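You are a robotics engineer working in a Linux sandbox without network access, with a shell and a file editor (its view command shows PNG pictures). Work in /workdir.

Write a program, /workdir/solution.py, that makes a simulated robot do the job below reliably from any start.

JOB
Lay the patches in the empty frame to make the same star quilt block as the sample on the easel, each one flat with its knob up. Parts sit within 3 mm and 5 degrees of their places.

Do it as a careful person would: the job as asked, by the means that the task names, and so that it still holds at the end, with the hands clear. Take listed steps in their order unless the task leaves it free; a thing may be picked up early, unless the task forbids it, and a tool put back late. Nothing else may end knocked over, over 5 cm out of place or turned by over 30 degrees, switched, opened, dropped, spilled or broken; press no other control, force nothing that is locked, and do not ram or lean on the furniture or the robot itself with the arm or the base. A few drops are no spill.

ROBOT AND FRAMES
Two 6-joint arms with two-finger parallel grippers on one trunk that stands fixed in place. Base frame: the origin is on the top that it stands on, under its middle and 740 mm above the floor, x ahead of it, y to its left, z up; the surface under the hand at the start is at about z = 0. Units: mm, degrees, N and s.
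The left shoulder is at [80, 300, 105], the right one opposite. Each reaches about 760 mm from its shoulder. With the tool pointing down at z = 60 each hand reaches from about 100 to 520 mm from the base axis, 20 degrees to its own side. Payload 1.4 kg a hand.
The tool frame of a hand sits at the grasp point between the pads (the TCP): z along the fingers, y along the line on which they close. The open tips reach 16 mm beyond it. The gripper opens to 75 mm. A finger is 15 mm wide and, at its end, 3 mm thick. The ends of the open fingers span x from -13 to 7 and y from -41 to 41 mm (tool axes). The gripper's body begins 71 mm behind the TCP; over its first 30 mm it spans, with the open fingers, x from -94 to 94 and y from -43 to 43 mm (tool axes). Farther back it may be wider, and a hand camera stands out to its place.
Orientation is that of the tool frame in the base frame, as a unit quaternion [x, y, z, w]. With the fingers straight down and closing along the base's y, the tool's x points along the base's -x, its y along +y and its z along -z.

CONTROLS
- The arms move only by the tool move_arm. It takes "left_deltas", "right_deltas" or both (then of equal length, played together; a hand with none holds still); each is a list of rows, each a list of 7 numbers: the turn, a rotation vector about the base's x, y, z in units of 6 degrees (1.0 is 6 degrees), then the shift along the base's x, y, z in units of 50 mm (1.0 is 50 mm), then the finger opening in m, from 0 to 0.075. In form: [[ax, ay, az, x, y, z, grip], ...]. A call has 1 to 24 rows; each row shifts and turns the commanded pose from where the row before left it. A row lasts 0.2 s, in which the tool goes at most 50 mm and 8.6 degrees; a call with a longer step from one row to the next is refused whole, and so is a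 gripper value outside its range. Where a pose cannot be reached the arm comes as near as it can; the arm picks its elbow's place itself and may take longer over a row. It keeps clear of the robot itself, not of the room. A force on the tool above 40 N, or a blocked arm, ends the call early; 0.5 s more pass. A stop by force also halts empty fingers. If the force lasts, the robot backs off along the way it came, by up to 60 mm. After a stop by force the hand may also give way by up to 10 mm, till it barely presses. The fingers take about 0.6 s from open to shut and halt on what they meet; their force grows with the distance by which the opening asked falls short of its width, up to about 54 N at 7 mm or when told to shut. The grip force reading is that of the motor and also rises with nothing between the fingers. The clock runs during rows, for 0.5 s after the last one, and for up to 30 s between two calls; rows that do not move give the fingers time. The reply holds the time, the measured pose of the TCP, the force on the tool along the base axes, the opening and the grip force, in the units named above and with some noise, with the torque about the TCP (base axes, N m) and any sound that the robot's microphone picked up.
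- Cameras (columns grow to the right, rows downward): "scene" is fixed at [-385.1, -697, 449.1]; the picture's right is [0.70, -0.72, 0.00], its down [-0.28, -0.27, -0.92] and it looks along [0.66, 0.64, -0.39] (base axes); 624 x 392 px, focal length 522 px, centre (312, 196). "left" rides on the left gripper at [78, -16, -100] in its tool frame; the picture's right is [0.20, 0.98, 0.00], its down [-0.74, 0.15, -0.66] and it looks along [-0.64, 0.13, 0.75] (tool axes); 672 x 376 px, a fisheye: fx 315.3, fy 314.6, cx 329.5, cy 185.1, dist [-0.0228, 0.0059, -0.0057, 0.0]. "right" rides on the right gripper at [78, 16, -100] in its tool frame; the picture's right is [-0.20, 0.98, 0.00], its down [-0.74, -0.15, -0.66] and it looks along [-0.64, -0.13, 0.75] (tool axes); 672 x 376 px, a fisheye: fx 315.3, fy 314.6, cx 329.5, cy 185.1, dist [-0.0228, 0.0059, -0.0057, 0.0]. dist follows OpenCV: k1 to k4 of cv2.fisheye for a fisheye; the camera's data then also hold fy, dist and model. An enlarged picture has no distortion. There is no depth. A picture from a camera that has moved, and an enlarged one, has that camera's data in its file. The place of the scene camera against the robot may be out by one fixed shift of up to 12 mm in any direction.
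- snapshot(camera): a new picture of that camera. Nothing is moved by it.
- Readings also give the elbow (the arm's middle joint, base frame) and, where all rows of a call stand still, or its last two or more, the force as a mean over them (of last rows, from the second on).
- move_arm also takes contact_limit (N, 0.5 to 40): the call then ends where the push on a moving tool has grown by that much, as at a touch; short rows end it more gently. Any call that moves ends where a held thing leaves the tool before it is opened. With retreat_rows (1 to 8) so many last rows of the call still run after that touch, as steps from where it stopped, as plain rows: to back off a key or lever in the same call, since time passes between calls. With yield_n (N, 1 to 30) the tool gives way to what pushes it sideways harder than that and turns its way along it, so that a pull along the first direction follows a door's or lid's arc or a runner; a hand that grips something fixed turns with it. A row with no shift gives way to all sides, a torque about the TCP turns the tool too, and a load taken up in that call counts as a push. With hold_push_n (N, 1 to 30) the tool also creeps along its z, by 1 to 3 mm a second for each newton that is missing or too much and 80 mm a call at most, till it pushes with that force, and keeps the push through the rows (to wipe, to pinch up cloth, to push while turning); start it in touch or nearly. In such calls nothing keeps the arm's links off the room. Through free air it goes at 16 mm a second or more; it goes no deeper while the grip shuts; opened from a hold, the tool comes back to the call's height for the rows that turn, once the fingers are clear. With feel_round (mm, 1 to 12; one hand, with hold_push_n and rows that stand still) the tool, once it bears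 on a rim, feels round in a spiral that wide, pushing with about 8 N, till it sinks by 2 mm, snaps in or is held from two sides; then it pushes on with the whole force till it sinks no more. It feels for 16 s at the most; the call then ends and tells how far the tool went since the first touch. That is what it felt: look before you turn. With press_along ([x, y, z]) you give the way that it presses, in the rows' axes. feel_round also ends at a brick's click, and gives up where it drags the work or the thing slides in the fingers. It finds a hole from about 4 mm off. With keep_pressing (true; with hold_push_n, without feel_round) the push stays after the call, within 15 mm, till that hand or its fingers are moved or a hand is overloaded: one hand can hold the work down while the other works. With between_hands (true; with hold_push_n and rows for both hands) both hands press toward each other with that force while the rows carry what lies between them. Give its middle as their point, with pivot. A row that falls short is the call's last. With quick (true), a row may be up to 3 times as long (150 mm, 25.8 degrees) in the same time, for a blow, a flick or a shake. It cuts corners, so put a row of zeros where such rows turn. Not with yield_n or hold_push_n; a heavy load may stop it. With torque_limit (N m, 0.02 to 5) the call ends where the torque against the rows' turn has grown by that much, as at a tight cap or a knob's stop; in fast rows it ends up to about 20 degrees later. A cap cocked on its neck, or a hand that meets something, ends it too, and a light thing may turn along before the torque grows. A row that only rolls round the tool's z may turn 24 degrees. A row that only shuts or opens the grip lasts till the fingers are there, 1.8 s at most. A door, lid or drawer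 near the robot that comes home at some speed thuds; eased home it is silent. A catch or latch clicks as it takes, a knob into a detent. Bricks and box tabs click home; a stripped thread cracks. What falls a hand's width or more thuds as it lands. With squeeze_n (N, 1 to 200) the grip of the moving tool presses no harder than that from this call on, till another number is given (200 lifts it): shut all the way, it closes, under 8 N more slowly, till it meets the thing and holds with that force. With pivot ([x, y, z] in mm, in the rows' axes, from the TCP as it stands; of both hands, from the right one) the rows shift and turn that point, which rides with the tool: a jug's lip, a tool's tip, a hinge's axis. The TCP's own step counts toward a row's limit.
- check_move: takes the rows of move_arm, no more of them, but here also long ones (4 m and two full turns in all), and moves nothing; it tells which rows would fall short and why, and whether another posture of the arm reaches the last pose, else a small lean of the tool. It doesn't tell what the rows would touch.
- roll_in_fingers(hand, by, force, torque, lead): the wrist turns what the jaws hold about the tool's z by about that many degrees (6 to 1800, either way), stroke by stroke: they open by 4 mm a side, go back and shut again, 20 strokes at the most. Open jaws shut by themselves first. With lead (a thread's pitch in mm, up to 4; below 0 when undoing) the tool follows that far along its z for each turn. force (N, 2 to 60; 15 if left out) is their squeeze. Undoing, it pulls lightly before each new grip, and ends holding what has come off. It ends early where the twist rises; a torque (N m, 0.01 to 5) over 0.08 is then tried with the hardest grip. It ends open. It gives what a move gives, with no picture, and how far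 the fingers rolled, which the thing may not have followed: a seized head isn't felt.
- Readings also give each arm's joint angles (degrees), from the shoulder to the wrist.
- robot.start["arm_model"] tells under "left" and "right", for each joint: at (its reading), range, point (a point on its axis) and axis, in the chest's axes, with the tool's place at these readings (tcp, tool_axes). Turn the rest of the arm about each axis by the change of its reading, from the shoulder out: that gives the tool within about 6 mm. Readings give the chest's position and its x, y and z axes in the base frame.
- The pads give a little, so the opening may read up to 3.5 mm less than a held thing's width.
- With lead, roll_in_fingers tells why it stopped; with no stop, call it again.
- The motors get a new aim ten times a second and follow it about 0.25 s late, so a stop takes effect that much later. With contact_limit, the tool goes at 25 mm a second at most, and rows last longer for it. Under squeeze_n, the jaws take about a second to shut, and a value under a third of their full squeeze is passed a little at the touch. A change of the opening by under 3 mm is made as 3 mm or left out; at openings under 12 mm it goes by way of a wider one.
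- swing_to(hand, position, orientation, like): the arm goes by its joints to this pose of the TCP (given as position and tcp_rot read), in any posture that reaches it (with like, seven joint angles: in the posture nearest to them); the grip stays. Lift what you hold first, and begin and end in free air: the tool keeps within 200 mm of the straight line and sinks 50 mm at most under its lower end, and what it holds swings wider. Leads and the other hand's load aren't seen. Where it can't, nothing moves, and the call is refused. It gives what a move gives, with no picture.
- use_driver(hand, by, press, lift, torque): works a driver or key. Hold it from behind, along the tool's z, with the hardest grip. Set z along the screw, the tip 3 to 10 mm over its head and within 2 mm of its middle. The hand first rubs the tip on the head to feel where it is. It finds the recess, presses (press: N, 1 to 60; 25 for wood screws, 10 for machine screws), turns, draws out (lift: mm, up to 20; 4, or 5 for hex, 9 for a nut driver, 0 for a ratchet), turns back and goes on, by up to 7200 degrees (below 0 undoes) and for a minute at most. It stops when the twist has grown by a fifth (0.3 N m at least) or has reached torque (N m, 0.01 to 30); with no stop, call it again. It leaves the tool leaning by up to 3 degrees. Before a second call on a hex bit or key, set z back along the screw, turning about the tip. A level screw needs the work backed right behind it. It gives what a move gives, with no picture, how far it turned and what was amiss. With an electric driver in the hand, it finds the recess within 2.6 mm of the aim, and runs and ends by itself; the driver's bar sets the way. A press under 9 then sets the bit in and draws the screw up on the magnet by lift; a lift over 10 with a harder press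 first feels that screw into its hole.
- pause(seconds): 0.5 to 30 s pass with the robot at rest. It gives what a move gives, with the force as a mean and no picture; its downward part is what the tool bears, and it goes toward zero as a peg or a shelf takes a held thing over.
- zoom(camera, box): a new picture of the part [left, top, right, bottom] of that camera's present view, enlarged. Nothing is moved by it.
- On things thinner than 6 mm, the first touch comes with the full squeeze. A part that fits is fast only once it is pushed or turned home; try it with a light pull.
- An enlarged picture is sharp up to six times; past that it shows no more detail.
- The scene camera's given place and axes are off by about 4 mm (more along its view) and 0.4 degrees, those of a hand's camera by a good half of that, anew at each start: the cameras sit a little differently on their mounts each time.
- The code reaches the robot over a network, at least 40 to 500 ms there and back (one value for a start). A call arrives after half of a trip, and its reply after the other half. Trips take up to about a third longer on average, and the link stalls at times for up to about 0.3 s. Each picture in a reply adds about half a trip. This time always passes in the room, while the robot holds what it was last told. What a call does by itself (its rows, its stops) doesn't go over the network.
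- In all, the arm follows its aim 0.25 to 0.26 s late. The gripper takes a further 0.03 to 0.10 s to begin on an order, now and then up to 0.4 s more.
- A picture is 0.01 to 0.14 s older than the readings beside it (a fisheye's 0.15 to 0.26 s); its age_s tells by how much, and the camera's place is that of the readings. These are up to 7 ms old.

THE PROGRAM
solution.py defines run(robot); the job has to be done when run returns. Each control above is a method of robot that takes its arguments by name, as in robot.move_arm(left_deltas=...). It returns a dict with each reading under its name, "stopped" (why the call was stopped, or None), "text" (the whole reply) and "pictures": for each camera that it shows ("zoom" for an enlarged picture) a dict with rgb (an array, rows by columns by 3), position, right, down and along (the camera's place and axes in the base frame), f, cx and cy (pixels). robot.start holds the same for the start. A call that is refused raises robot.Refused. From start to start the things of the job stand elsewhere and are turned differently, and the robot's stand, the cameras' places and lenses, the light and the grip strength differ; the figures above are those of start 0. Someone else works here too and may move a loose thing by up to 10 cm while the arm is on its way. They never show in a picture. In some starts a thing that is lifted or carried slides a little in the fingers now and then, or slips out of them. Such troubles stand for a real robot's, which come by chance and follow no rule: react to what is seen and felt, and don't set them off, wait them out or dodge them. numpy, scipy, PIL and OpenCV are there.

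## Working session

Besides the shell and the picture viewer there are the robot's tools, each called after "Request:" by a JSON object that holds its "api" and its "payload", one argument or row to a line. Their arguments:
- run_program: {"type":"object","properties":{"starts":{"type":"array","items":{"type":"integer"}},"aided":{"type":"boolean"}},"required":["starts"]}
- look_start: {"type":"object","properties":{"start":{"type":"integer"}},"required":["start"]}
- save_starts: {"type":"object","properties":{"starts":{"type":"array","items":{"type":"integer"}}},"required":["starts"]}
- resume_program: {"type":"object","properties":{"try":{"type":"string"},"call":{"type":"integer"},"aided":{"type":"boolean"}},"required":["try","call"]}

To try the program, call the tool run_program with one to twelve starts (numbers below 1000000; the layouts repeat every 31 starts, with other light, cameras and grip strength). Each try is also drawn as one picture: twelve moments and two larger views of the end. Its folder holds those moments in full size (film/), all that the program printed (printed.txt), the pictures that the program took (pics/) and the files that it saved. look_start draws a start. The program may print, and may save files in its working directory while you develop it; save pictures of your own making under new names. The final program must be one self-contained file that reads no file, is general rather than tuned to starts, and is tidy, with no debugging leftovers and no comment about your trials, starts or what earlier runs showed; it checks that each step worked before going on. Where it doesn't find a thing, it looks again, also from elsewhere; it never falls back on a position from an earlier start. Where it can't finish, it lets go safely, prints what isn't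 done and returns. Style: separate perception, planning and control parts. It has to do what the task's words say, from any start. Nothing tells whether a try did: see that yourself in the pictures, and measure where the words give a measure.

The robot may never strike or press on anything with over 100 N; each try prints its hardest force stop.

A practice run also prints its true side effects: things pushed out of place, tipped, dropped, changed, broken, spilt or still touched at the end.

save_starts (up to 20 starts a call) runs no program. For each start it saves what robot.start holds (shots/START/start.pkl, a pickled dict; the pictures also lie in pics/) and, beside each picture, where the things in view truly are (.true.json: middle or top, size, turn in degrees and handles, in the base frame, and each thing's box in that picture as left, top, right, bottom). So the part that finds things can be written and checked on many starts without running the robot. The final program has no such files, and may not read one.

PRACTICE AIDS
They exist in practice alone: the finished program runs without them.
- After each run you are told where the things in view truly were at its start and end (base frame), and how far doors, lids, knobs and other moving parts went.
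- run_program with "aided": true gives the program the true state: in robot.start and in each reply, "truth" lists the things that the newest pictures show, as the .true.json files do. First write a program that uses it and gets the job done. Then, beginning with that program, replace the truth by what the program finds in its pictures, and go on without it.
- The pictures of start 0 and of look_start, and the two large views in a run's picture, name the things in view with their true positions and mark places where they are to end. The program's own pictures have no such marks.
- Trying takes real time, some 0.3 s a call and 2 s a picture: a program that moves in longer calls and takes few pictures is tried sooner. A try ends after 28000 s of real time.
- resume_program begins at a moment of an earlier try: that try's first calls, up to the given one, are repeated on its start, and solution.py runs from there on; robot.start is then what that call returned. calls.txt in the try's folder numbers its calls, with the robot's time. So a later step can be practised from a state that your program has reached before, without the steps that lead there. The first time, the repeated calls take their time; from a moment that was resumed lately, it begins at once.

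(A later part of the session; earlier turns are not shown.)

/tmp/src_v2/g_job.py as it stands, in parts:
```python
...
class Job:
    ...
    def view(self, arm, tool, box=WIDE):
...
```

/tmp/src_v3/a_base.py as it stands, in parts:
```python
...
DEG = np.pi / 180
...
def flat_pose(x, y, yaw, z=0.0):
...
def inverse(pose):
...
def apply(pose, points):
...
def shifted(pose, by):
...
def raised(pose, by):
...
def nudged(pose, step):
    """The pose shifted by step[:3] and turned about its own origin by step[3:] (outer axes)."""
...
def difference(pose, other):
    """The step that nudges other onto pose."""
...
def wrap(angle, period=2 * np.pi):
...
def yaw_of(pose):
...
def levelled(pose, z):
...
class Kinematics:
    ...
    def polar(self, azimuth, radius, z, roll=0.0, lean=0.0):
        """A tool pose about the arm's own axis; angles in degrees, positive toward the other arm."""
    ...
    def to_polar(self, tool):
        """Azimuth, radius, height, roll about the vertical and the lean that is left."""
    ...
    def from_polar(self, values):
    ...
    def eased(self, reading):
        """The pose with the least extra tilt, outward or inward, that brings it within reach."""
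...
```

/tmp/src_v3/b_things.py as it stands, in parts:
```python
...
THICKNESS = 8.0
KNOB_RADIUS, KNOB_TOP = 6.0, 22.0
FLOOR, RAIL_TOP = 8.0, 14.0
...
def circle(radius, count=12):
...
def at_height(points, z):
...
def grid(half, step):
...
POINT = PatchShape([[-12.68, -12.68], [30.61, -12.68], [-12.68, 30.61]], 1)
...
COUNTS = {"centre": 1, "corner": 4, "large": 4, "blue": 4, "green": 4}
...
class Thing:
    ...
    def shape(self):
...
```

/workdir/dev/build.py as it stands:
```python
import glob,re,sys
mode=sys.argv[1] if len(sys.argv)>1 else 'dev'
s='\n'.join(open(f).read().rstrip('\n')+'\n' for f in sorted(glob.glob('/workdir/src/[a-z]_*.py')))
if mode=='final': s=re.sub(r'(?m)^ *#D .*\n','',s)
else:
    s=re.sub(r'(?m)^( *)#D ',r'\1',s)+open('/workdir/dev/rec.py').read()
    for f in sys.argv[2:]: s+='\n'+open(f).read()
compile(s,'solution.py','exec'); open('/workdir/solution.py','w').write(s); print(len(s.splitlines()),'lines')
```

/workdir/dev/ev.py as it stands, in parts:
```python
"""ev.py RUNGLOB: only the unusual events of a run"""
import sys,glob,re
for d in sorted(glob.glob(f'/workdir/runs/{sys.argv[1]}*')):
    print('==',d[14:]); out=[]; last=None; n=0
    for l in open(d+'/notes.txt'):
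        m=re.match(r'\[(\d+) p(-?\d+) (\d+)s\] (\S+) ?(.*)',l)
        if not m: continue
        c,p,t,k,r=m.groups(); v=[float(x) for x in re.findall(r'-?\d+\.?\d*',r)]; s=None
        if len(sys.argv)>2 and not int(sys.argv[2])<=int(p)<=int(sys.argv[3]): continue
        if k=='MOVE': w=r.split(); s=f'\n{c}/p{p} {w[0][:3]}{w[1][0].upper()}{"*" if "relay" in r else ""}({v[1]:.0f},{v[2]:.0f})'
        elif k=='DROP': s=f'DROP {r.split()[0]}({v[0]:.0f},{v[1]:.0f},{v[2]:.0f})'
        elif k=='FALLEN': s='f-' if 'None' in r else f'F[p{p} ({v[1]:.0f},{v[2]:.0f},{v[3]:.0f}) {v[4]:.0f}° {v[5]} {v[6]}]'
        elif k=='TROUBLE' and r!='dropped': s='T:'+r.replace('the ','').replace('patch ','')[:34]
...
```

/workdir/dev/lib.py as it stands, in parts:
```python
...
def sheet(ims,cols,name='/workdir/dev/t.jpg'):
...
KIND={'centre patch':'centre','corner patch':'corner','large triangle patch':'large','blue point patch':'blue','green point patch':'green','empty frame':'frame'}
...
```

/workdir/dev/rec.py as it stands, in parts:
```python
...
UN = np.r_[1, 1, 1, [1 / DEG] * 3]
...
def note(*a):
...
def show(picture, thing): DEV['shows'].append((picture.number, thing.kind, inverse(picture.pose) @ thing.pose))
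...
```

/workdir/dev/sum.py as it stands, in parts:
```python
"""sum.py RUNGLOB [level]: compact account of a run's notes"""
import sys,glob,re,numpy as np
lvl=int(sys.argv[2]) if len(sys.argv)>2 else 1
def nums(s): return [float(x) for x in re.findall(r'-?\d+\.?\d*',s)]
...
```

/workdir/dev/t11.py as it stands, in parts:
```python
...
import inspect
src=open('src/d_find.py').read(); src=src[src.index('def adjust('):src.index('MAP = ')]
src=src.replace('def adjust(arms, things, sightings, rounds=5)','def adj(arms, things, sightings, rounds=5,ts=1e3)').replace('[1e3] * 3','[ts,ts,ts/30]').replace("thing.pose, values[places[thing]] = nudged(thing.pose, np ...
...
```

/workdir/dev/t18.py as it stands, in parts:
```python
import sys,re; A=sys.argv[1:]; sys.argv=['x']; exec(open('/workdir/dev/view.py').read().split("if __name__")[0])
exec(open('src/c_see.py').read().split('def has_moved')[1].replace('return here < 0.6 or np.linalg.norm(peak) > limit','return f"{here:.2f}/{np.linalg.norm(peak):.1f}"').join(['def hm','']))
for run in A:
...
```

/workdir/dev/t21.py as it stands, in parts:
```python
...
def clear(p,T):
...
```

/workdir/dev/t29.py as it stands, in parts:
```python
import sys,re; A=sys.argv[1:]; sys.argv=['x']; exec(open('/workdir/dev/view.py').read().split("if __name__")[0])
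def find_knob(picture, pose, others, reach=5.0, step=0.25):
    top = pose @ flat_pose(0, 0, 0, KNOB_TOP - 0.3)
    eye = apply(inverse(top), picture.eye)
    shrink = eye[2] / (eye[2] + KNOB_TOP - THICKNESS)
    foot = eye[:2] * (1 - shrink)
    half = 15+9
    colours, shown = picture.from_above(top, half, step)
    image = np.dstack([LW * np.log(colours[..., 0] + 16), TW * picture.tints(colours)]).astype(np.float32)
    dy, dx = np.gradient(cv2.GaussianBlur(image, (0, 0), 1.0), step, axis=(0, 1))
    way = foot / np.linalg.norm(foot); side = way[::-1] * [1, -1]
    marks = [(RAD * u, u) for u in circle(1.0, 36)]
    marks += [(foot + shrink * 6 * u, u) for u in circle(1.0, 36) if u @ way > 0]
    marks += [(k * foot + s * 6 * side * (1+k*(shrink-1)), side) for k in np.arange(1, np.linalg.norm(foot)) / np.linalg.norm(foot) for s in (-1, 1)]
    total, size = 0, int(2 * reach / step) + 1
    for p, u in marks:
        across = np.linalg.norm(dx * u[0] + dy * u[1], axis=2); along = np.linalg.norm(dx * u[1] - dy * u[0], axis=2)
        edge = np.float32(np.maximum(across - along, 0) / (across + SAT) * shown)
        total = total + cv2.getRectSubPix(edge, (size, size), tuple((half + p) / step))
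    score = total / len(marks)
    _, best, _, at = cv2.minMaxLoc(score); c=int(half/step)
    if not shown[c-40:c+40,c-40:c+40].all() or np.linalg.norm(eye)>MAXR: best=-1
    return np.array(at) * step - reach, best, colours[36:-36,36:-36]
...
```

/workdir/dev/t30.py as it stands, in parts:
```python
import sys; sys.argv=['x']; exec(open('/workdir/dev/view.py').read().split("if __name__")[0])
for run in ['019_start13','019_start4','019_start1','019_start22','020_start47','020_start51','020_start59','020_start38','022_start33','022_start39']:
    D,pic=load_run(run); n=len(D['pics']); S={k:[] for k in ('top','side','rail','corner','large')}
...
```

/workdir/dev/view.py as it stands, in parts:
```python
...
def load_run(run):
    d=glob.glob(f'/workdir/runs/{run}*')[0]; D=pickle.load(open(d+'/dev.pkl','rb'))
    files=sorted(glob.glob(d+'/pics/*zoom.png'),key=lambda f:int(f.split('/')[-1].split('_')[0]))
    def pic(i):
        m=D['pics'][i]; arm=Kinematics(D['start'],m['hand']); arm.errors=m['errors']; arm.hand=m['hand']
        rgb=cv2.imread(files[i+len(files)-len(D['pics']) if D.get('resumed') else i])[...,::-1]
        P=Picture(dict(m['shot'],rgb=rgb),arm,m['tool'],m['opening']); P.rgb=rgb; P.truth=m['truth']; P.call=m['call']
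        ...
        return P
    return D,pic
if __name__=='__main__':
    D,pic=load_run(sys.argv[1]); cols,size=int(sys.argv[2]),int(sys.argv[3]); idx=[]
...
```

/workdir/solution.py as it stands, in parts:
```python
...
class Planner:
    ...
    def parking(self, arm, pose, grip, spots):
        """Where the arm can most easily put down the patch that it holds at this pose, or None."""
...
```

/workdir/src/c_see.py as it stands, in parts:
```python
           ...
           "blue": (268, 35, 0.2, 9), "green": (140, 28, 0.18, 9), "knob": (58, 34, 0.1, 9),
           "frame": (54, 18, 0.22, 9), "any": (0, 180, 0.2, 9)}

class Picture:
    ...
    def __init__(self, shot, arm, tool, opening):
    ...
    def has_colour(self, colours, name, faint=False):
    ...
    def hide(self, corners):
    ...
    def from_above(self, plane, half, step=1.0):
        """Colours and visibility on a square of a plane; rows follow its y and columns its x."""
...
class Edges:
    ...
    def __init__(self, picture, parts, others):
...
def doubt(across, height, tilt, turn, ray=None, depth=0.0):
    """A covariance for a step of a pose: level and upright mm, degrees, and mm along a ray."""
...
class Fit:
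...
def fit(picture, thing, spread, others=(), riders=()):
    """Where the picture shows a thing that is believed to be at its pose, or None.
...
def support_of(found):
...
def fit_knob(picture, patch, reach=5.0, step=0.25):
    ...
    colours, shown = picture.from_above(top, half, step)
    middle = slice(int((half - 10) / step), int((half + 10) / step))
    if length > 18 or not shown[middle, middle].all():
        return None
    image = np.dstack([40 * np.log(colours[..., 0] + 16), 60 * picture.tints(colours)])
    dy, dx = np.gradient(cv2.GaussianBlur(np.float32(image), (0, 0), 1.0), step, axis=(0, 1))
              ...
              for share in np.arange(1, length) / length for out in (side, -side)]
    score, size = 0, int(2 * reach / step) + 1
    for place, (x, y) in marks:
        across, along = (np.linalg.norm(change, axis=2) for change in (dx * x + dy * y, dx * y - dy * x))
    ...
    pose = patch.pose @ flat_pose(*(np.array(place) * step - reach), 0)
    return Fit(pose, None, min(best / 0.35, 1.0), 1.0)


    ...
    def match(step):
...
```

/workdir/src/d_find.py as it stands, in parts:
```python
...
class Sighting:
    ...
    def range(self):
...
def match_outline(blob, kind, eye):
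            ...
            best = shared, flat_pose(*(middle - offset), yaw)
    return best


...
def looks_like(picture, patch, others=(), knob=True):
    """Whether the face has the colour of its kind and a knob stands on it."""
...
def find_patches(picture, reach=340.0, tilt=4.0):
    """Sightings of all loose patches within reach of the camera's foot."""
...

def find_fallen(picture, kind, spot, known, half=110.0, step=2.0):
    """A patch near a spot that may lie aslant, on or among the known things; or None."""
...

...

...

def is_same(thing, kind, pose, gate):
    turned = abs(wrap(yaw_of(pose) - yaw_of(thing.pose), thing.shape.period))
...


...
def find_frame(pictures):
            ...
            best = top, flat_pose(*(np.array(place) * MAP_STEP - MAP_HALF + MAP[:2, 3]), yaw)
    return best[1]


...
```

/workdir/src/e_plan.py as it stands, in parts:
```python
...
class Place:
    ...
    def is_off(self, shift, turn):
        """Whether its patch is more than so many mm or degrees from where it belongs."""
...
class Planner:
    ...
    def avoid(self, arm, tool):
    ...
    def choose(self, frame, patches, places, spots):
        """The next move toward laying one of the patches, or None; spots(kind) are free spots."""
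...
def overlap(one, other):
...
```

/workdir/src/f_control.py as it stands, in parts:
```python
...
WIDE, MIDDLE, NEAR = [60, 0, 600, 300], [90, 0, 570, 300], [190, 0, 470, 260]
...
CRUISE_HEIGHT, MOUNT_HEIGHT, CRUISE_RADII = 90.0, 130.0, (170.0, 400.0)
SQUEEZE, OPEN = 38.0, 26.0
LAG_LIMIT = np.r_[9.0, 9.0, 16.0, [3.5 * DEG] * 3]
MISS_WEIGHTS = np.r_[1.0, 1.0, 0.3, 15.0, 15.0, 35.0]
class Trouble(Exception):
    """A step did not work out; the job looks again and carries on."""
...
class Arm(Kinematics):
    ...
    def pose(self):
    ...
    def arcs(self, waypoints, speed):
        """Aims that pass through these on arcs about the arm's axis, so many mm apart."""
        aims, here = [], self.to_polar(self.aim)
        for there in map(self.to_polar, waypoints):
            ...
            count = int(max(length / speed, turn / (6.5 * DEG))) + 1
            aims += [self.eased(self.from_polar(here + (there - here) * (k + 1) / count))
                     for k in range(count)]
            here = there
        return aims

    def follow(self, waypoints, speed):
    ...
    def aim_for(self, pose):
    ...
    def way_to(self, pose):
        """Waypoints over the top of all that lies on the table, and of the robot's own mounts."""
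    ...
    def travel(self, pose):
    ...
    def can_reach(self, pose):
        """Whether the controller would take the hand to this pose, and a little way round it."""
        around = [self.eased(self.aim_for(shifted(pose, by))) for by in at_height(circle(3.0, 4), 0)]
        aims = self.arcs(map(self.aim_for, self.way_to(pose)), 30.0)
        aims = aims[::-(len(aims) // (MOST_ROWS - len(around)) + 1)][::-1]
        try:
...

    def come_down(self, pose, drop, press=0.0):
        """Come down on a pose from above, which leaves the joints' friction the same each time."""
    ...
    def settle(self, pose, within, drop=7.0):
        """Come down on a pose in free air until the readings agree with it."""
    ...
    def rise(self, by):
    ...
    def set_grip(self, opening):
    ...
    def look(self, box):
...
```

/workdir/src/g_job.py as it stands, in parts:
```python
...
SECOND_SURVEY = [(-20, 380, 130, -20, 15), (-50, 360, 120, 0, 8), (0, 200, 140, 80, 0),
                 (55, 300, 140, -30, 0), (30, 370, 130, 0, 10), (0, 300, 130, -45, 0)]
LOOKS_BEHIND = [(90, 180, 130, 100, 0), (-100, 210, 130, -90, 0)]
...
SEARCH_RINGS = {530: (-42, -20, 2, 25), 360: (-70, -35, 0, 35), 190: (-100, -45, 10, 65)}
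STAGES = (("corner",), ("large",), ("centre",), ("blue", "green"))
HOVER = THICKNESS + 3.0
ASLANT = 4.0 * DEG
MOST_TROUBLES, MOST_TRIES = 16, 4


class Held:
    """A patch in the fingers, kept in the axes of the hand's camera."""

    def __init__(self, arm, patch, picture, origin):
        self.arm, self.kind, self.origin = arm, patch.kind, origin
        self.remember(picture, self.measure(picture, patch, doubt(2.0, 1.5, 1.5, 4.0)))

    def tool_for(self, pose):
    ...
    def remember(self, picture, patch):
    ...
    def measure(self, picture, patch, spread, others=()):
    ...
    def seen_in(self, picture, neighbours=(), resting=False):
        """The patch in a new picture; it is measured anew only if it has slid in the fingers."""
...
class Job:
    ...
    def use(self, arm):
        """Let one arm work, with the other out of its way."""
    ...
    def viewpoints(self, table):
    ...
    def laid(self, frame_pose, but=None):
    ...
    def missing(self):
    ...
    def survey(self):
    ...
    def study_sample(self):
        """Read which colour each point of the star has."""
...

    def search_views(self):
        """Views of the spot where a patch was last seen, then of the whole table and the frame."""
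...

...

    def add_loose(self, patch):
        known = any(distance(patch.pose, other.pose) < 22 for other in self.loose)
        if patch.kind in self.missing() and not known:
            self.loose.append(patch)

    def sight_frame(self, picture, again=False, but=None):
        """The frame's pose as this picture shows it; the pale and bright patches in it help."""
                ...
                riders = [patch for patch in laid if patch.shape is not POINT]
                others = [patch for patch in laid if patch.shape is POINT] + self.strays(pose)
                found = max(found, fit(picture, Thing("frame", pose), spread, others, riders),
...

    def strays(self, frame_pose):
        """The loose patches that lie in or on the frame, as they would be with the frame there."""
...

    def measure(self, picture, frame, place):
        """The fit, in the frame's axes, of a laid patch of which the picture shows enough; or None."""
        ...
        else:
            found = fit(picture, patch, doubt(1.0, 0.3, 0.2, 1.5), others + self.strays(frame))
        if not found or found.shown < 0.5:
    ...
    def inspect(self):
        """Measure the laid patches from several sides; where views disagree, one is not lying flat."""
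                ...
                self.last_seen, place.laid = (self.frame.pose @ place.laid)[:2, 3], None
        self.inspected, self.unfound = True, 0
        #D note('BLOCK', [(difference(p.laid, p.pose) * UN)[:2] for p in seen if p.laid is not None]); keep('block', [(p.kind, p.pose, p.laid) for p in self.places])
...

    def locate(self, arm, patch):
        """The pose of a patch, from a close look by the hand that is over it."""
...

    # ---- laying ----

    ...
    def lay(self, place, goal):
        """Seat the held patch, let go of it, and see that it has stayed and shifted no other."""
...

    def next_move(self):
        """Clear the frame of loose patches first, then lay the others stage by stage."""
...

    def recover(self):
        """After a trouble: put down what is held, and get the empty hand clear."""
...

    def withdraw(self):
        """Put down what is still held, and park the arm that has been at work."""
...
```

```bash
cd /workdir; export OMP_NUM_THREADS=1 OPENBLAS_NUM_THREADS=1; cp -r src /tmp/src_v4; python3 - <<'E'
import re
p='src/d_find.py'; s=open(p).read()
a=s.index('def find_fallen('); b=s.index('def is_same(')
s=s[:a]+'''def find_knob(pictures, kind, spot, half, heights, step=1.25):
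    """The level pose of a patch, however it lies, by where all views show its knob; or None."""
    off_centre = np.linalg.norm(grid(12 * step, step), axis=1).reshape(25, 25)
    core, ring = off_centre < KNOB_RADIUS, (off_centre > 10) & (off_centre < 15)

    def share(mask, window):
        return cv2.filter2D(np.float32(mask), -1, np.float32(window / window.sum()))

    best = 0.4, None
    for z in heights:
        views = knobs = faces = 0
        for picture in pictures:
            colours, shown = picture.from_above(flat_pose(*spot, 0, z + KNOB_MIDDLE), half, step)
            wood = picture.has_colour(colours, "wood") & shown
            face = picture.has_colour(colours, kind, faint=True) & shown
            if kind == "large":
                face &= colours[..., 0] > share(colours[..., 0], core | ring)
            seen = share(shown, core) > 0.7
            views = views + seen
            knobs = knobs + seen * (share(wood, core) - share(wood, ring))
            faces = faces + seen * share(face, ring)
        score = knobs / np.maximum(views, min(len(pictures), 3)) * (faces > 0.15 * views)
        _, top, _, place = cv2.minMaxLoc(cv2.GaussianBlur(score, (0, 0), 1.5))
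        if top > best[0]:
            best = top, flat_pose(*(np.array(place) * step - half + spot), 0, z)
    #D note('KNOB', kind, len(pictures), best[0], best[1] is not None and best[1][:3, 3]); best[1] is not None and [show(p, Thing(kind, best[1])) for p in pictures]
    return best[1]


'''+s[b:]
open(p,'w').write(s)
p='src/b_things.py'; s=open(p).read()
s=s.replace("KNOB_RADIUS, KNOB_TOP = 6.0, 22.0","KNOB_RADIUS, KNOB_MIDDLE, KNOB_TOP = 6.0, 15.0, 22.0")
open(p,'w').write(s)
p='src/c_see.py'; s=open(p).read()
s=s.replace('''"frame": (54, 18, 0.22, 9), "any": (0, 180, 0.2, 9)}''','''"wood": (65, 7, 0.14, 9), "frame": (54, 18, 0.22, 9), "any": (0, 180, 0.2, 9)}''')
open(p,'w').write(s)
E
cat > dev/t31.py <<'E'
import sys,re; A=sys.argv[1:]; sys.argv=['x']; exec(open('/workdir/dev/view.py').read().split("if __name__")[0])
src=open('/workdir/src/d_find.py').read(); exec(src[src.index('def find_knob'):src.index('def is_same')].replace('best = 0.4,','best = 0.05,').replace('return best[1]','return best'))
import copy
def reg(P,F):
    fr=[t for t in P.things if t.kind=='frame']
    if fr: P.pose=F@inverse(fr[0].pose)@P.pose
    return P
def hidden(P,known):
    Q=copy.copy(P); Q.hidden=P.hidden.copy()
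    for t in known: Q.hide(apply(t.pose,t.shape.knob))
    return Q
H=np.arange(-2,21,2.)
if A[0]=='full':
  for run in ['019_start13','019_start4','019_start1','020_start47','020_start59','020_start38']:
    D,pic=load_run(run); n=len(D['pics']); F=[k for k in D['keep'] if k[0]=='chart'][-1][2][1]; F=flat_pose(*F[:2,3],wrap(yaw_of(F),np.pi/2))
    B=[k for k in D['keep'] if k[0]=='block'][-1]; T=[Thing(k,F@l) for k,p,l in B[2] if l is not None]; ps=[reg(pic(i),F) for i in range(B[1]-3,B[1]+1)]
    t0=time.time(); out=[]
    for t in T:
        sc,p=find_knob([hidden(P,[o for o in T if o is not t]) for P in ps],t.kind,F[:2,3],120,H)
        out.append((sc,*(p[:3,3]-t.pose[:3,3])))
    out=np.array(out); none=[round(find_knob([hidden(P,T) for P in ps],k,F[:2,3],120,H)[0],2) for k in COUNTS]
    print(run,'score min %.2f med %.2f'%(out[:,0].min(),np.median(out[:,0])),'xy max %.1f'%np.hypot(out[:,1],out[:,2]).max(),'z',np.percentile(out[:,3],[0,50,100]),'none',none,'%.1fs'%((time.time()-t0)/22))
else:
  for run,kind,first,spot in [('022_start33','large',68,(382,-97)),('022_start33','large',71,(382,-97)),('022_start39','large',89,(336,-81)),('022_start39','blue',229,(189,5)),('022_start34','green',103,(237,-3)),('022_start73','blue',117,(404,-210)),('022_start73','blue',391,(366,-269))]:
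    D,pic=load_run(run); C=[k for k in D['keep'] if k[0]=='chart'][-1]; F=C[2][1]; F=flat_pose(*F[:2,3],wrap(yaw_of(F),np.pi/2)); loose=[Thing(*p) for p in C[3]]; laid=[]
    for l in open(glob.glob(f'/workdir/runs/{run}')[0]+'/notes.txt'):
        m=re.match(r'\[\d+ p(\d+) \d+s\] (MOVE|laid) (.*)',l)
        if not m or int(m[1])>=first: continue
        if m[2]=='MOVE':
            v=[float(x) for x in re.findall(r'-?\d+\.?\d*',m[3])]; k=m[3].split()[0]; loose=[t for t in loose if np.hypot(*(t.pose[:2,3]-v[1:3]))>15]; goal=flat_pose(*v[3:5],0,8)
        else: laid.append(Thing(k,F@goal))
    ps=[hidden(reg(pic(i),F),laid+loose) for i in range(first,first+4)]
    sc,p=find_knob(ps,kind,np.array(spot,float),120,H); tr=[(t['centre'],t['tilt']) for P in ps for t in P.truth if KIND.get(t['name'])==kind and p is not None and np.hypot(*(np.array(t['centre'][:2])-p[:2,3]))<30]
    print(run,kind,'%.2f'%sc,None if p is None else p[:3,3],tr[:1])
E
python3 dev/t31.py full; python3 dev/t31.py cases
```

```text
019_start13 score min 0.62 med 0.80 xy max 2.0 z [-4. -2.  2.] none [0.07, 0.57, 0.53, 0.08, 0.19] 0.8s
019_start4 score min 0.36 med 0.74 xy max 3.1 z [-6. -2.  2.] none [0.3, 0.41, 0.41, 0.15, 0.28] 0.8s
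019_start1 score min 0.67 med 0.82 xy max 1.6 z [-6. -2.  2.] none [0.08, 0.53, 0.52, 0.08, 0.09] 0.7s
020_start47 score min 0.68 med 0.83 xy max 2.7 z [-4.04 -0.05  1.98] none [0.17, 0.26, 0.29, 0.07, 0.1] 0.7s
020_start59 score min 0.69 med 0.82 xy max 1.9 z [-6.25 -0.03  0.11] none [0.23, 0.27, 0.22, 0.08, 0.08] 0.7s
020_start38 score min 0.58 med 0.78 xy max 1.7 z [-4.56 -1.99  2.  ] none [0.27, 0.46, 0.41, 0.11, 0.35] 0.7s
022_start33 large 0.88 [ 384.5 -102.    14. ] [([389.0, -96.0, 26.0], 6)]
022_start33 large 0.89 [ 384.5 -102.    12. ] [([389.0, -96.0, 26.0], 6)]
022_start39 large 0.89 [337.25 -82.25  16.  ] [([350.0, -92.0, 27.0], 0)]
022_start39 blue 0.87 [201.5   7.5  20. ] [([217.0, 15.0, 31.0], 29)]
022_start34 green 0.32 [227. -28.   8.] [([244.0, -20.0, 15.0], 119)]
022_start73 blue 0.39 [ 476.5  -201.25   -2.  ] [([490.0, -202.0, 17.0], 119)]
022_start73 blue 0.75 [ 473.5 -199.     0. ] [([490.0, -202.0, 17.0], 119)]
```

```bash
cd /workdir; export OMP_NUM_THREADS=1 OPENBLAS_NUM_THREADS=1; cat > dev/t32.py <<'E'
import sys; sys.argv=['x','no']; exec(open('/workdir/dev/t31.py').read().split("if A[0]")[0])
ims=[]
for run in ['019_start13','019_start1','019_start4']:
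    D,pic=load_run(run); F=[k for k in D['keep'] if k[0]=='chart'][-1][2][1]; F=flat_pose(*F[:2,3],wrap(yaw_of(F),np.pi/2))
    B=[k for k in D['keep'] if k[0]=='block'][-1]; T=[Thing(k,F@l) for k,p,l in B[2] if l is not None]; ps=[hidden(reg(pic(i),F),T) for i in range(B[1]-3,B[1]+1)]
    sc,p=find_knob(ps,'corner',F[:2,3],120,H); print(sc,(inverse(F)@p)[:3,3])
    for P in ps[:3]:
        c,sh=P.from_above(raised(p,15),45,.5); im=(cv2.cvtColor(c,cv2.COLOR_LAB2BGR)*255).astype(np.uint8); m=np.uint8(P.has_colour(c,'wood')&sh)*255
        ims+=[im,cv2.cvtColor(m,cv2.COLOR_GRAY2BGR)]
sheet(ims,6)
E
python3 dev/t32.py
```

```text
0.5655126729553793 [100.9  100.35   2.  ]
0.5296718911226379 [97.91 82.01  4.  ]
0.4086937018024851 [-72.37  86.04   4.  ]
```

View /workdir/dev/t.jpg

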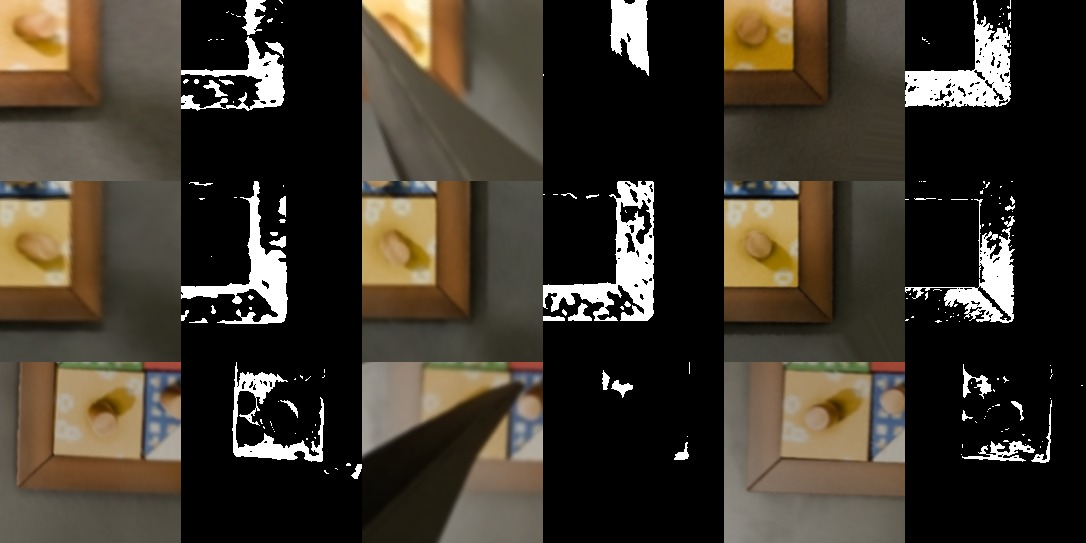

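```bash
cd /workdir; export OMP_NUM_THREADS=1 OPENBLAS_NUM_THREADS=1; sed -i 's/(share(wood, core) - share(wood, ring))/(share(wood, core) - 2 * share(wood, ring))/; s/(off_centre > 10) \& (off_centre < 15)/(off_centre > 11) \& (off_centre < 15)/' src/d_find.py; python3 dev/t31.py full & python3 dev/t31.py cases; wait
```

```text
022_start33 large 0.86 [ 384.5 -102.    14. ] [([389.0, -96.0, 26.0], 6)]
022_start33 large 0.88 [ 384.5 -102.    12. ] [([389.0, -96.0, 26.0], 6)]
022_start39 large 0.89 [337.25 -82.25  16.  ] [([350.0, -92.0, 27.0], 0)]
022_start39 blue 0.85 [201.5   7.5  20. ] [([217.0, 15.0, 31.0], 29)]
022_start34 green 0.31 [227. -28.   8.] [([244.0, -20.0, 15.0], 119)]
022_start73 blue 0.37 [ 474. -200.   -2.] [([490.0, -202.0, 17.0], 119)]
022_start73 blue 0.65 [ 472.25 -200.25    2.  ] [([490.0, -202.0, 17.0], 119)]
019_start13 score min 0.60 med 0.78 xy max 2.0 z [-4. -2.  2.] none [0.06, 0.27, 0.28, 0.06, 0.08] 0.8s
019_start4 score min 0.35 med 0.73 xy max 3.1 z [-6. -2.  2.] none [0.26, 0.32, 0.32, 0.08, 0.24] 0.6s
019_start1 score min 0.67 med 0.81 xy max 1.3 z [-4. -2.  4.] none [0.07, 0.24, 0.29, 0.06, 0.07] 0.7s
020_start47 score min 0.67 med 0.81 xy max 1.9 z [-2.5  -0.02  2.  ] none [0.14, 0.19, 0.24, 0.06, 0.06] 0.6s
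020_start59 score min 0.67 med 0.82 xy max 1.9 z [-6.25 -0.01  0.11] none [0.19, 0.19, 0.18, 0.07, 0.07] 0.7s
020_start38 score min 0.52 med 0.78 xy max 1.7 z [-4.27 -1.99  2.  ] none [0.2, 0.36, 0.32, 0.1, 0.25] 0.6s
```

```bash
cd /workdir; export OMP_NUM_THREADS=1 OPENBLAS_NUM_THREADS=1; python3 - <<'E'
def sub(p,*pairs):
    s=open(p).read()
    for a,b in pairs:
        assert s.count(a)==1,(p,a,s.count(a)); s=s.replace(a,b)
    open(p,'w').write(s)
def cut(p,a,b,new):
    s=open(p).read(); i=s.index(a); j=s.index(b,i); open(p,'w').write(s[:i]+new+s[j:])
sub('src/d_find.py',("best = 0.4, None\n    for z in heights","best = 0.42, None\n    for z in heights"))
sub('src/c_see.py',
("""    middle = slice(int((half - 10) / step), int((half + 10) / step))
    if length > 18 or not shown[middle, middle].all():
        return None
""","""    if length > 18:
        return None
"""),
("""    score, size = 0, int(2 * reach / step) + 1
""","""    in_view = np.mean([shown[tuple(((half + place[::-1]) / step).astype(int))] for place, _ in marks])
    score, size = 0, int(2 * reach / step) + 1
"""),
("Fit(pose, None, min(best / 0.35, 1.0), 1.0)","Fit(pose, None, min(best / (0.35 * in_view + 1e-6), 1.0), in_view ** 2)"))
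sub('src/f_control.py',
("""            aims += [self.eased(self.from_polar(here + (there - here) * (k + 1) / count))
                     for k in range(count)]
            here = there
        return aims
""","""            for share in np.arange(1, count + 1) / count:
                last = aims[-1]
                step = difference(self.eased(self.from_polar(here + (there - here) * share)), last)
                parts = int(np.linalg.norm(step[3:]) / (8 * DEG)) + 1
                aims += [nudged(last, step * (k + 1) / parts) for k in range(parts)]
            here = there
        return aims[1:]
"""),
("aims, here = [], self.to_polar(self.aim)","aims, here = [self.aim], self.to_polar(self.aim)"),
('''"""Whether the controller would take the hand to this pose, and a little way round it."""
        around = [self.eased(self.aim_for(shifted(pose, by))) for by in at_height(circle(3.0, 4), 0)]
        aims = self.arcs(map(self.aim_for, self.way_to(pose)), 30.0)
''','''"""Whether the controller would bring the hand down on this pose, and a little way round it."""
        around = [self.eased(self.aim_for(shifted(pose, by)))
                  for z in (APPROACH, 0) for by in at_height(circle(3.0, 4), z)]
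        aims = self.arcs(map(self.aim_for, self.way_to(raised(pose, APPROACH))), 30.0)
'''),
("SQUEEZE, OPEN = 38.0, 26.0\n","SQUEEZE, OPEN, APPROACH = 38.0, 26.0, 24.0\n"))
g='src/g_job.py'
sub(g,("""    def __init__(self, arm, patch, picture, origin):
        self.arm, self.kind, self.origin = arm, patch.kind, origin
        self.remember(picture, self.measure(picture, patch, doubt(2.0, 1.5, 1.5, 4.0)))
""",'''    def __init__(self, arm, kind, origin):
        self.arm, self.kind, self.origin = arm, kind, origin
        self.in_tool = inverse(arm.pose) @ origin
        self.in_camera, self.pattern = None, None

    def study(self):
        """Measure how it lies in the fingers; until then, only the place of its knob is sure."""
        picture = self.arm.look(NEAR)
        patch = Thing(self.kind, picture.tool @ self.in_tool)
        self.remember(picture, self.measure(picture, patch, doubt(2.0, 1.5, 1.5, 4.0)))
'''),
("ASLANT = 4.0 * DEG\n","ASLANT = 4.0 * DEG\nFALLEN_HEIGHTS = np.arange(0, 23, 2.0)\n"),
("others = [patch for patch in laid if patch.shape is POINT] + self.strays(pose)","others = [patch for patch in laid if patch.shape is POINT]"),
("others + self.strays(frame))","others)"),
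("self.inspected, self.unfound = True, 0","self.inspected = True"))
cut(g,"    def search_views(self):","    def add_loose(",'''    def look_for_patches(self, views):
        """Add the missing patches that lie flat on the table in these views; gives the pictures."""
        pictures = []
        for picture in self.pictures(views):
            pictures.append(picture)
            for sighting in find_patches(picture, tilt=1.0):
                self.add_loose(Thing(sighting.kind, sighting.on_table))
            #D note('search', self.missing())
            if len(self.missing()) <= self.unfound:
                break
        return pictures

    def look_round(self, spot):
        """Look at a spot from all sides; gives a patch that lies there aslant or in the frame."""
        pictures = self.look_for_patches(self.planner.views(spot, 4, 100))
        if len(self.missing()) <= self.unfound:
            return None
        for picture in pictures:
            if np.linalg.norm(spot - self.frame.pose[:2, 3]) < 200:
                with suppress(Trouble):
                    picture.pose = self.frame.pose @ inverse(self.sight_frame(picture)) @ picture.pose
            for patch in self.loose + self.laid(self.frame.pose):
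                picture.hide(apply(patch.pose, patch.shape.knob))
        for kind in dict.fromkeys(self.missing()):
            pose = find_knob(pictures, kind, spot, 130.0, FALLEN_HEIGHTS)
            if pose is not None:
                return Thing(kind, pose)
        return None

    def table_views(self, near):
        """Views of the whole table, beginning near a spot."""
        spots = [arm.polar(azimuth, radius, 0)[:2, 3] for radius, azimuths in SEARCH_RINGS.items()
                 for arm in self.arms for azimuth in azimuths]
        for spot in sorted(spots, key=lambda spot: np.linalg.norm(spot - near)):
            yield from self.planner.views(spot, 1, 100)
        yield from self.viewpoints(LOOKS_BEHIND + SECOND_SURVEY)

    def search(self):
        """Look for missing patches: where one was last, in the frame, then all over the table."""
        middle = self.frame.pose[:2, 3]
        spots = [] if self.last_seen is None else [self.last_seen, middle]
        for spot in spots:
            if fallen := self.look_round(spot):
                self.clear_away(fallen)
                return
            if len(self.missing()) <= self.unfound:
                return
        self.look_for_patches(self.table_views([*spots, middle][0]))
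        self.unfound = len(self.missing())

''')
sub(g,("        if patch.kind in self.missing() and not known:","        if patch.kind in self.missing() and not known and not overlap(patch, self.frame):"))
cut(g,"    def strays(self","    def measure(self, picture, frame, place)","")
cut(g,"    def locate(self","    # ---- laying ----",'''    def reach_over(self, move):
        self.use(move.arm)
        move.arm.grip = OPEN
        move.arm.travel(raised(move.patch.pose @ move.grip, APPROACH))
        self.last_seen = move.patch.pose[:2, 3]

    def pinch(self, move, pose):
        """Grip the knob of the patch that lies at this pose, and lift it."""
        arm = move.arm
        arm.settle(raised(pose @ move.grip, 16), 2.0)
        arm.come_down(pose @ move.grip, 16)
        held = Held(arm, move.patch.kind, pose)
        if inverse(held.in_tool)[2, 3] > move.grip[2, 3] + 6:
            raise Trouble("the fingers do not get down beside the knob")
        arm.set_grip(0.0)
        if not arm.holds:
            raise Trouble("the fingers missed the knob")
        self.held = held
        arm.rise(14)

    def take(self, move):
        """Take a patch that lies flat on the table, after a close look, and measure it in the hand."""
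        patch = move.patch
        self.reach_over(move)
        self.loose.remove(patch)
        picture = move.arm.look(NEAR)
        found = fit(picture, patch, doubt(3.5, 2.0, 0.8, 4.0))
        #D note('pick', found and (difference(found.pose, patch.pose) * UN, found.support, found.shown))
        if support_of(found) < 0.7 or not looks_like(picture, Thing(patch.kind, found.pose)):
            raise Trouble(f"the {patch.kind} patch is not where it was")
        #D show(picture, Thing(patch.kind, found.pose))
        self.pinch(move, levelled(found.pose, found.pose[2, 3]))
        self.held.study()

    def clear_away(self, patch):
        """Carry a patch that lies amiss to a free spot on the table, going by its knob alone."""
        self.last_seen = patch.pose[:2, 3]
        move = self.best_move([patch], [])
        if move is None:
            raise Trouble(f"a {patch.kind} patch lies out of reach")
        #D note('MOVE', patch.kind, move.arm.hand, move.cost, patch.pose[:2, 3], move.goal[:2, 3], 'relay CLEAR', 'lean', np.arcsin(-move.grip[2, 0]) / DEG)
        self.reach_over(move)
        picture = move.arm.look(MIDDLE)
        if overlap(patch, self.frame):
            pose = self.sight_frame(picture) @ inverse(self.frame.pose) @ patch.pose
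        else:
            pose = find_knob([picture], patch.kind, self.last_seen, 20.0, [patch.pose[2, 3]])
        if pose is None:
            raise Trouble(f"the {patch.kind} patch is not where it was")
        self.inspected = False
        self.pinch(move, raised(pose, 1.5))
        self.set_aside(raised(move.goal, 1.5))

    def let_go(self):
        arm, self.held = self.busy, None
        arm.set_grip(OPEN - 3)
        arm.rise(26)

    def set_aside(self, pose):
        """Put the held patch down on the table; one that was not measured is then looked for."""
        held, arm = self.held, self.held.arm
        arm.travel(held.tool_for(raised(pose, 16)))
        if not arm.holds:
            raise Trouble(f"the {held.kind} patch has slipped out")
        if measured := held.pattern is not None:
            with suppress(Trouble):
                held.seen_in(arm.look(NEAR))
        arm.settle(held.tool_for(raised(pose, 12)), 2.5)
        arm.come_down(held.tool_for(pose), 12, press=2.5)
        if measured:
            self.loose.append(Thing(held.kind, levelled(arm.pose @ held.in_tool, pose[2, 3])))
        self.last_seen = pose[:2, 3]
        self.let_go()

''')
cut(g,"    def next_move(self):","    def recover(self):",'''    def best_move(self, patches, places):
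        """The best move for one of these patches whose grip the controller can get to, or None."""
        for _ in range(40):
            move = self.planner.choose(self.frame, patches, places, self.spots)
            if move is None:
                break
            self.use(move.arm)
            if move.arm.can_reach(move.patch.pose @ move.grip):
                return move
            self.planner.avoid(move.arm, move.patch.pose @ move.grip)
        return None

    def next_move(self):
        for kinds in STAGES:
            patches = [patch for patch in self.loose if patch.kind in kinds]
            places = [place for place in self.places if place.kind in kinds and place.laid is None]
            if move := self.best_move(patches, places):
                return move
        return None

    def step(self):
        """Do the next thing; gives False when nothing is left that can be done."""
        off = [place for place in self.places if place.laid is not None
               and place.tries < MOST_TRIES and place.is_off(2.4, 3.5)]
        if len(self.missing()) > self.unfound:
            self.search()
        elif off:
            #D note('OFF', off[0].kind, difference(off[0].laid, off[0].pose) * UN)
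            patch, off[0].laid = Thing(off[0].kind, self.frame.pose @ off[0].laid), None
            self.clear_away(patch)
        elif move := self.next_move():
            #D note('MOVE', move.patch.kind, move.arm.hand, move.cost, move.patch.pose[:2, 3], move.goal[:2, 3], 'lay' if move.place else 'relay', 'lean', np.arcsin(-move.grip[2, 0]) / DEG)
            self.take(move)
            if move.place:
                self.lay(move.place, move.goal)
            else:
                self.set_aside(move.goal)
        elif not self.inspected:
            self.inspect()
            self.unfound = 0
        else:
            return False
        return True

''')
E
grep -n "table_views\|self.last_seen" src/*.py; python3 dev/build.py
```

```text
src/d_find.py:217:def table_views(pictures, z, reach):
src/d_find.py:229:    for picture, colours, shown in table_views(pictures, RAIL_TOP, 380):
src/d_find.py:320:    for picture, colours, shown in table_views(pictures, 0, 300):
src/g_job.py:85:        self.last_seen = None          # where a patch that has gone missing was last
src/g_job.py:179:    def table_views(self, near):
src/g_job.py:190:        spots = [] if self.last_seen is None else [self.last_seen, middle]
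src/g_job.py:197:        self.look_for_patches(self.table_views([*spots, middle][0]))
src/g_job.py:257:                self.last_seen, place.laid = (self.frame.pose @ place.laid)[:2, 3], None
src/g_job.py:267:        self.last_seen = move.patch.pose[:2, 3]
src/g_job.py:299:        self.last_seen = patch.pose[:2, 3]
src/g_job.py:309:            pose = find_knob([picture], patch.kind, self.last_seen, 20.0, [patch.pose[2, 3]])
src/g_job.py:334:        self.last_seen = pose[:2, 3]
src/g_job.py:460:            self.held, self.last_seen = None, (arm.pose @ held.in_tool)[:2, 3]
1954 lines
```

```bash
cd /workdir; export OMP_NUM_THREADS=1 OPENBLAS_NUM_THREADS=1; cat > dev/ed.py <<'E'
def sub(p,*pairs):
    s=open(p).read()
    for a,b in pairs:
        assert s.count(a)==1,(p,a,s.count(a)); s=s.replace(a,b)
    open(p,'w').write(s)
def cut(p,a,b,new):
    s=open(p).read(); i=s.index(a); j=s.index(b,i); open(p,'w').write(s[:i]+new+s[j:])
g='src/g_job.py'
E
python3 - <<'E'
exec(open('dev/ed.py').read())
sub(g,("def table_views(self, near)","def sweep(self, near)"),("self.table_views([*spots","self.sweep([*spots"),
("MOST_TROUBLES, MOST_TRIES = 16, 4","MOST_STEPS, MOST_TROUBLES, MOST_TRIES = 100, 16, 4"),
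("""        if len(self.missing()) > self.unfound:
            self.search()
        elif off""","""        self.unfound = min(self.unfound, len(self.missing()))
        if len(self.missing()) > self.unfound:
            self.search()
        elif off"""))
cut(g,"    def recover(self):","    def withdraw(self):",'''    def recover(self):
        """After a trouble: put down what is held, and get the empty hand clear."""
        arm, held = self.busy, self.held
        if held:
            self.last_seen = (arm.pose @ held.in_tool)[:2, 3]
            arm.rise(14)
        if held and arm.holds:
            pose = self.planner.parking(arm, arm.pose, inverse(held.in_tool), self.spots(held.kind))
            self.set_aside(held.origin if pose is None else pose)
        else:
            self.let_go()

    def work(self):
        self.survey()
        self.study_sample()
        troubles, troubled = 0, False
        for _ in range(MOST_STEPS):
            try:
                if troubled:
                    self.recover()
                troubled = False
                if not self.step():
                    return
            except Trouble as trouble:
                #D note('TROUBLE', trouble)
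                troubles, troubled = troubles + 1, True
                if troubles == MOST_TROUBLES:
                    raise
                self.planner.avoid(self.busy, self.busy.goal)

''')
sub('dev/ev.py',("elif k=='FALLEN': s='f-' if 'None' in r else f'F[p{p} ({v[1]:.0f},{v[2]:.0f},{v[3]:.0f}) {v[4]:.0f}° {v[5]} {v[6]}]'","elif k=='KNOB': s='k-' if 'False' in r else f'K[p{p} {v[1]} ({v[2]:.0f},{v[3]:.0f},{v[4]:.0f})]'\n        elif k=='SLIDE': s='SLIDE'+r.replace(' ',',').replace(',,',',')\n        elif k=='inhand' and moved: s=f'ih[{np.linalg.norm(v[:3]):.1f}mm {np.linalg.norm(v[3:6]):.0f}° {v[6]}]' if v and (np.linalg.norm(v[:3])>1.5 or np.linalg.norm(v[3:6])>4 or v[6]<.7) else None if v else 'ih-None'"),
("import sys,glob,re","import sys,glob,re,numpy as np\nmoved=False"),
("        if len(sys.argv)>2 and not","        moved=k=='print' or moved and k=='inhand'\n        if len(sys.argv)>2 and not"),
('{"*" if "relay" in r else ""}','{"* CLEAR" if "CLEAR" in r else "*" if "relay" in r else ""}'))
E
python3 dev/build.py; python3 -m pyflakes solution.py 2>&1 | head
```

```text
1955 lines
python3.13: No module named pyflakes
```

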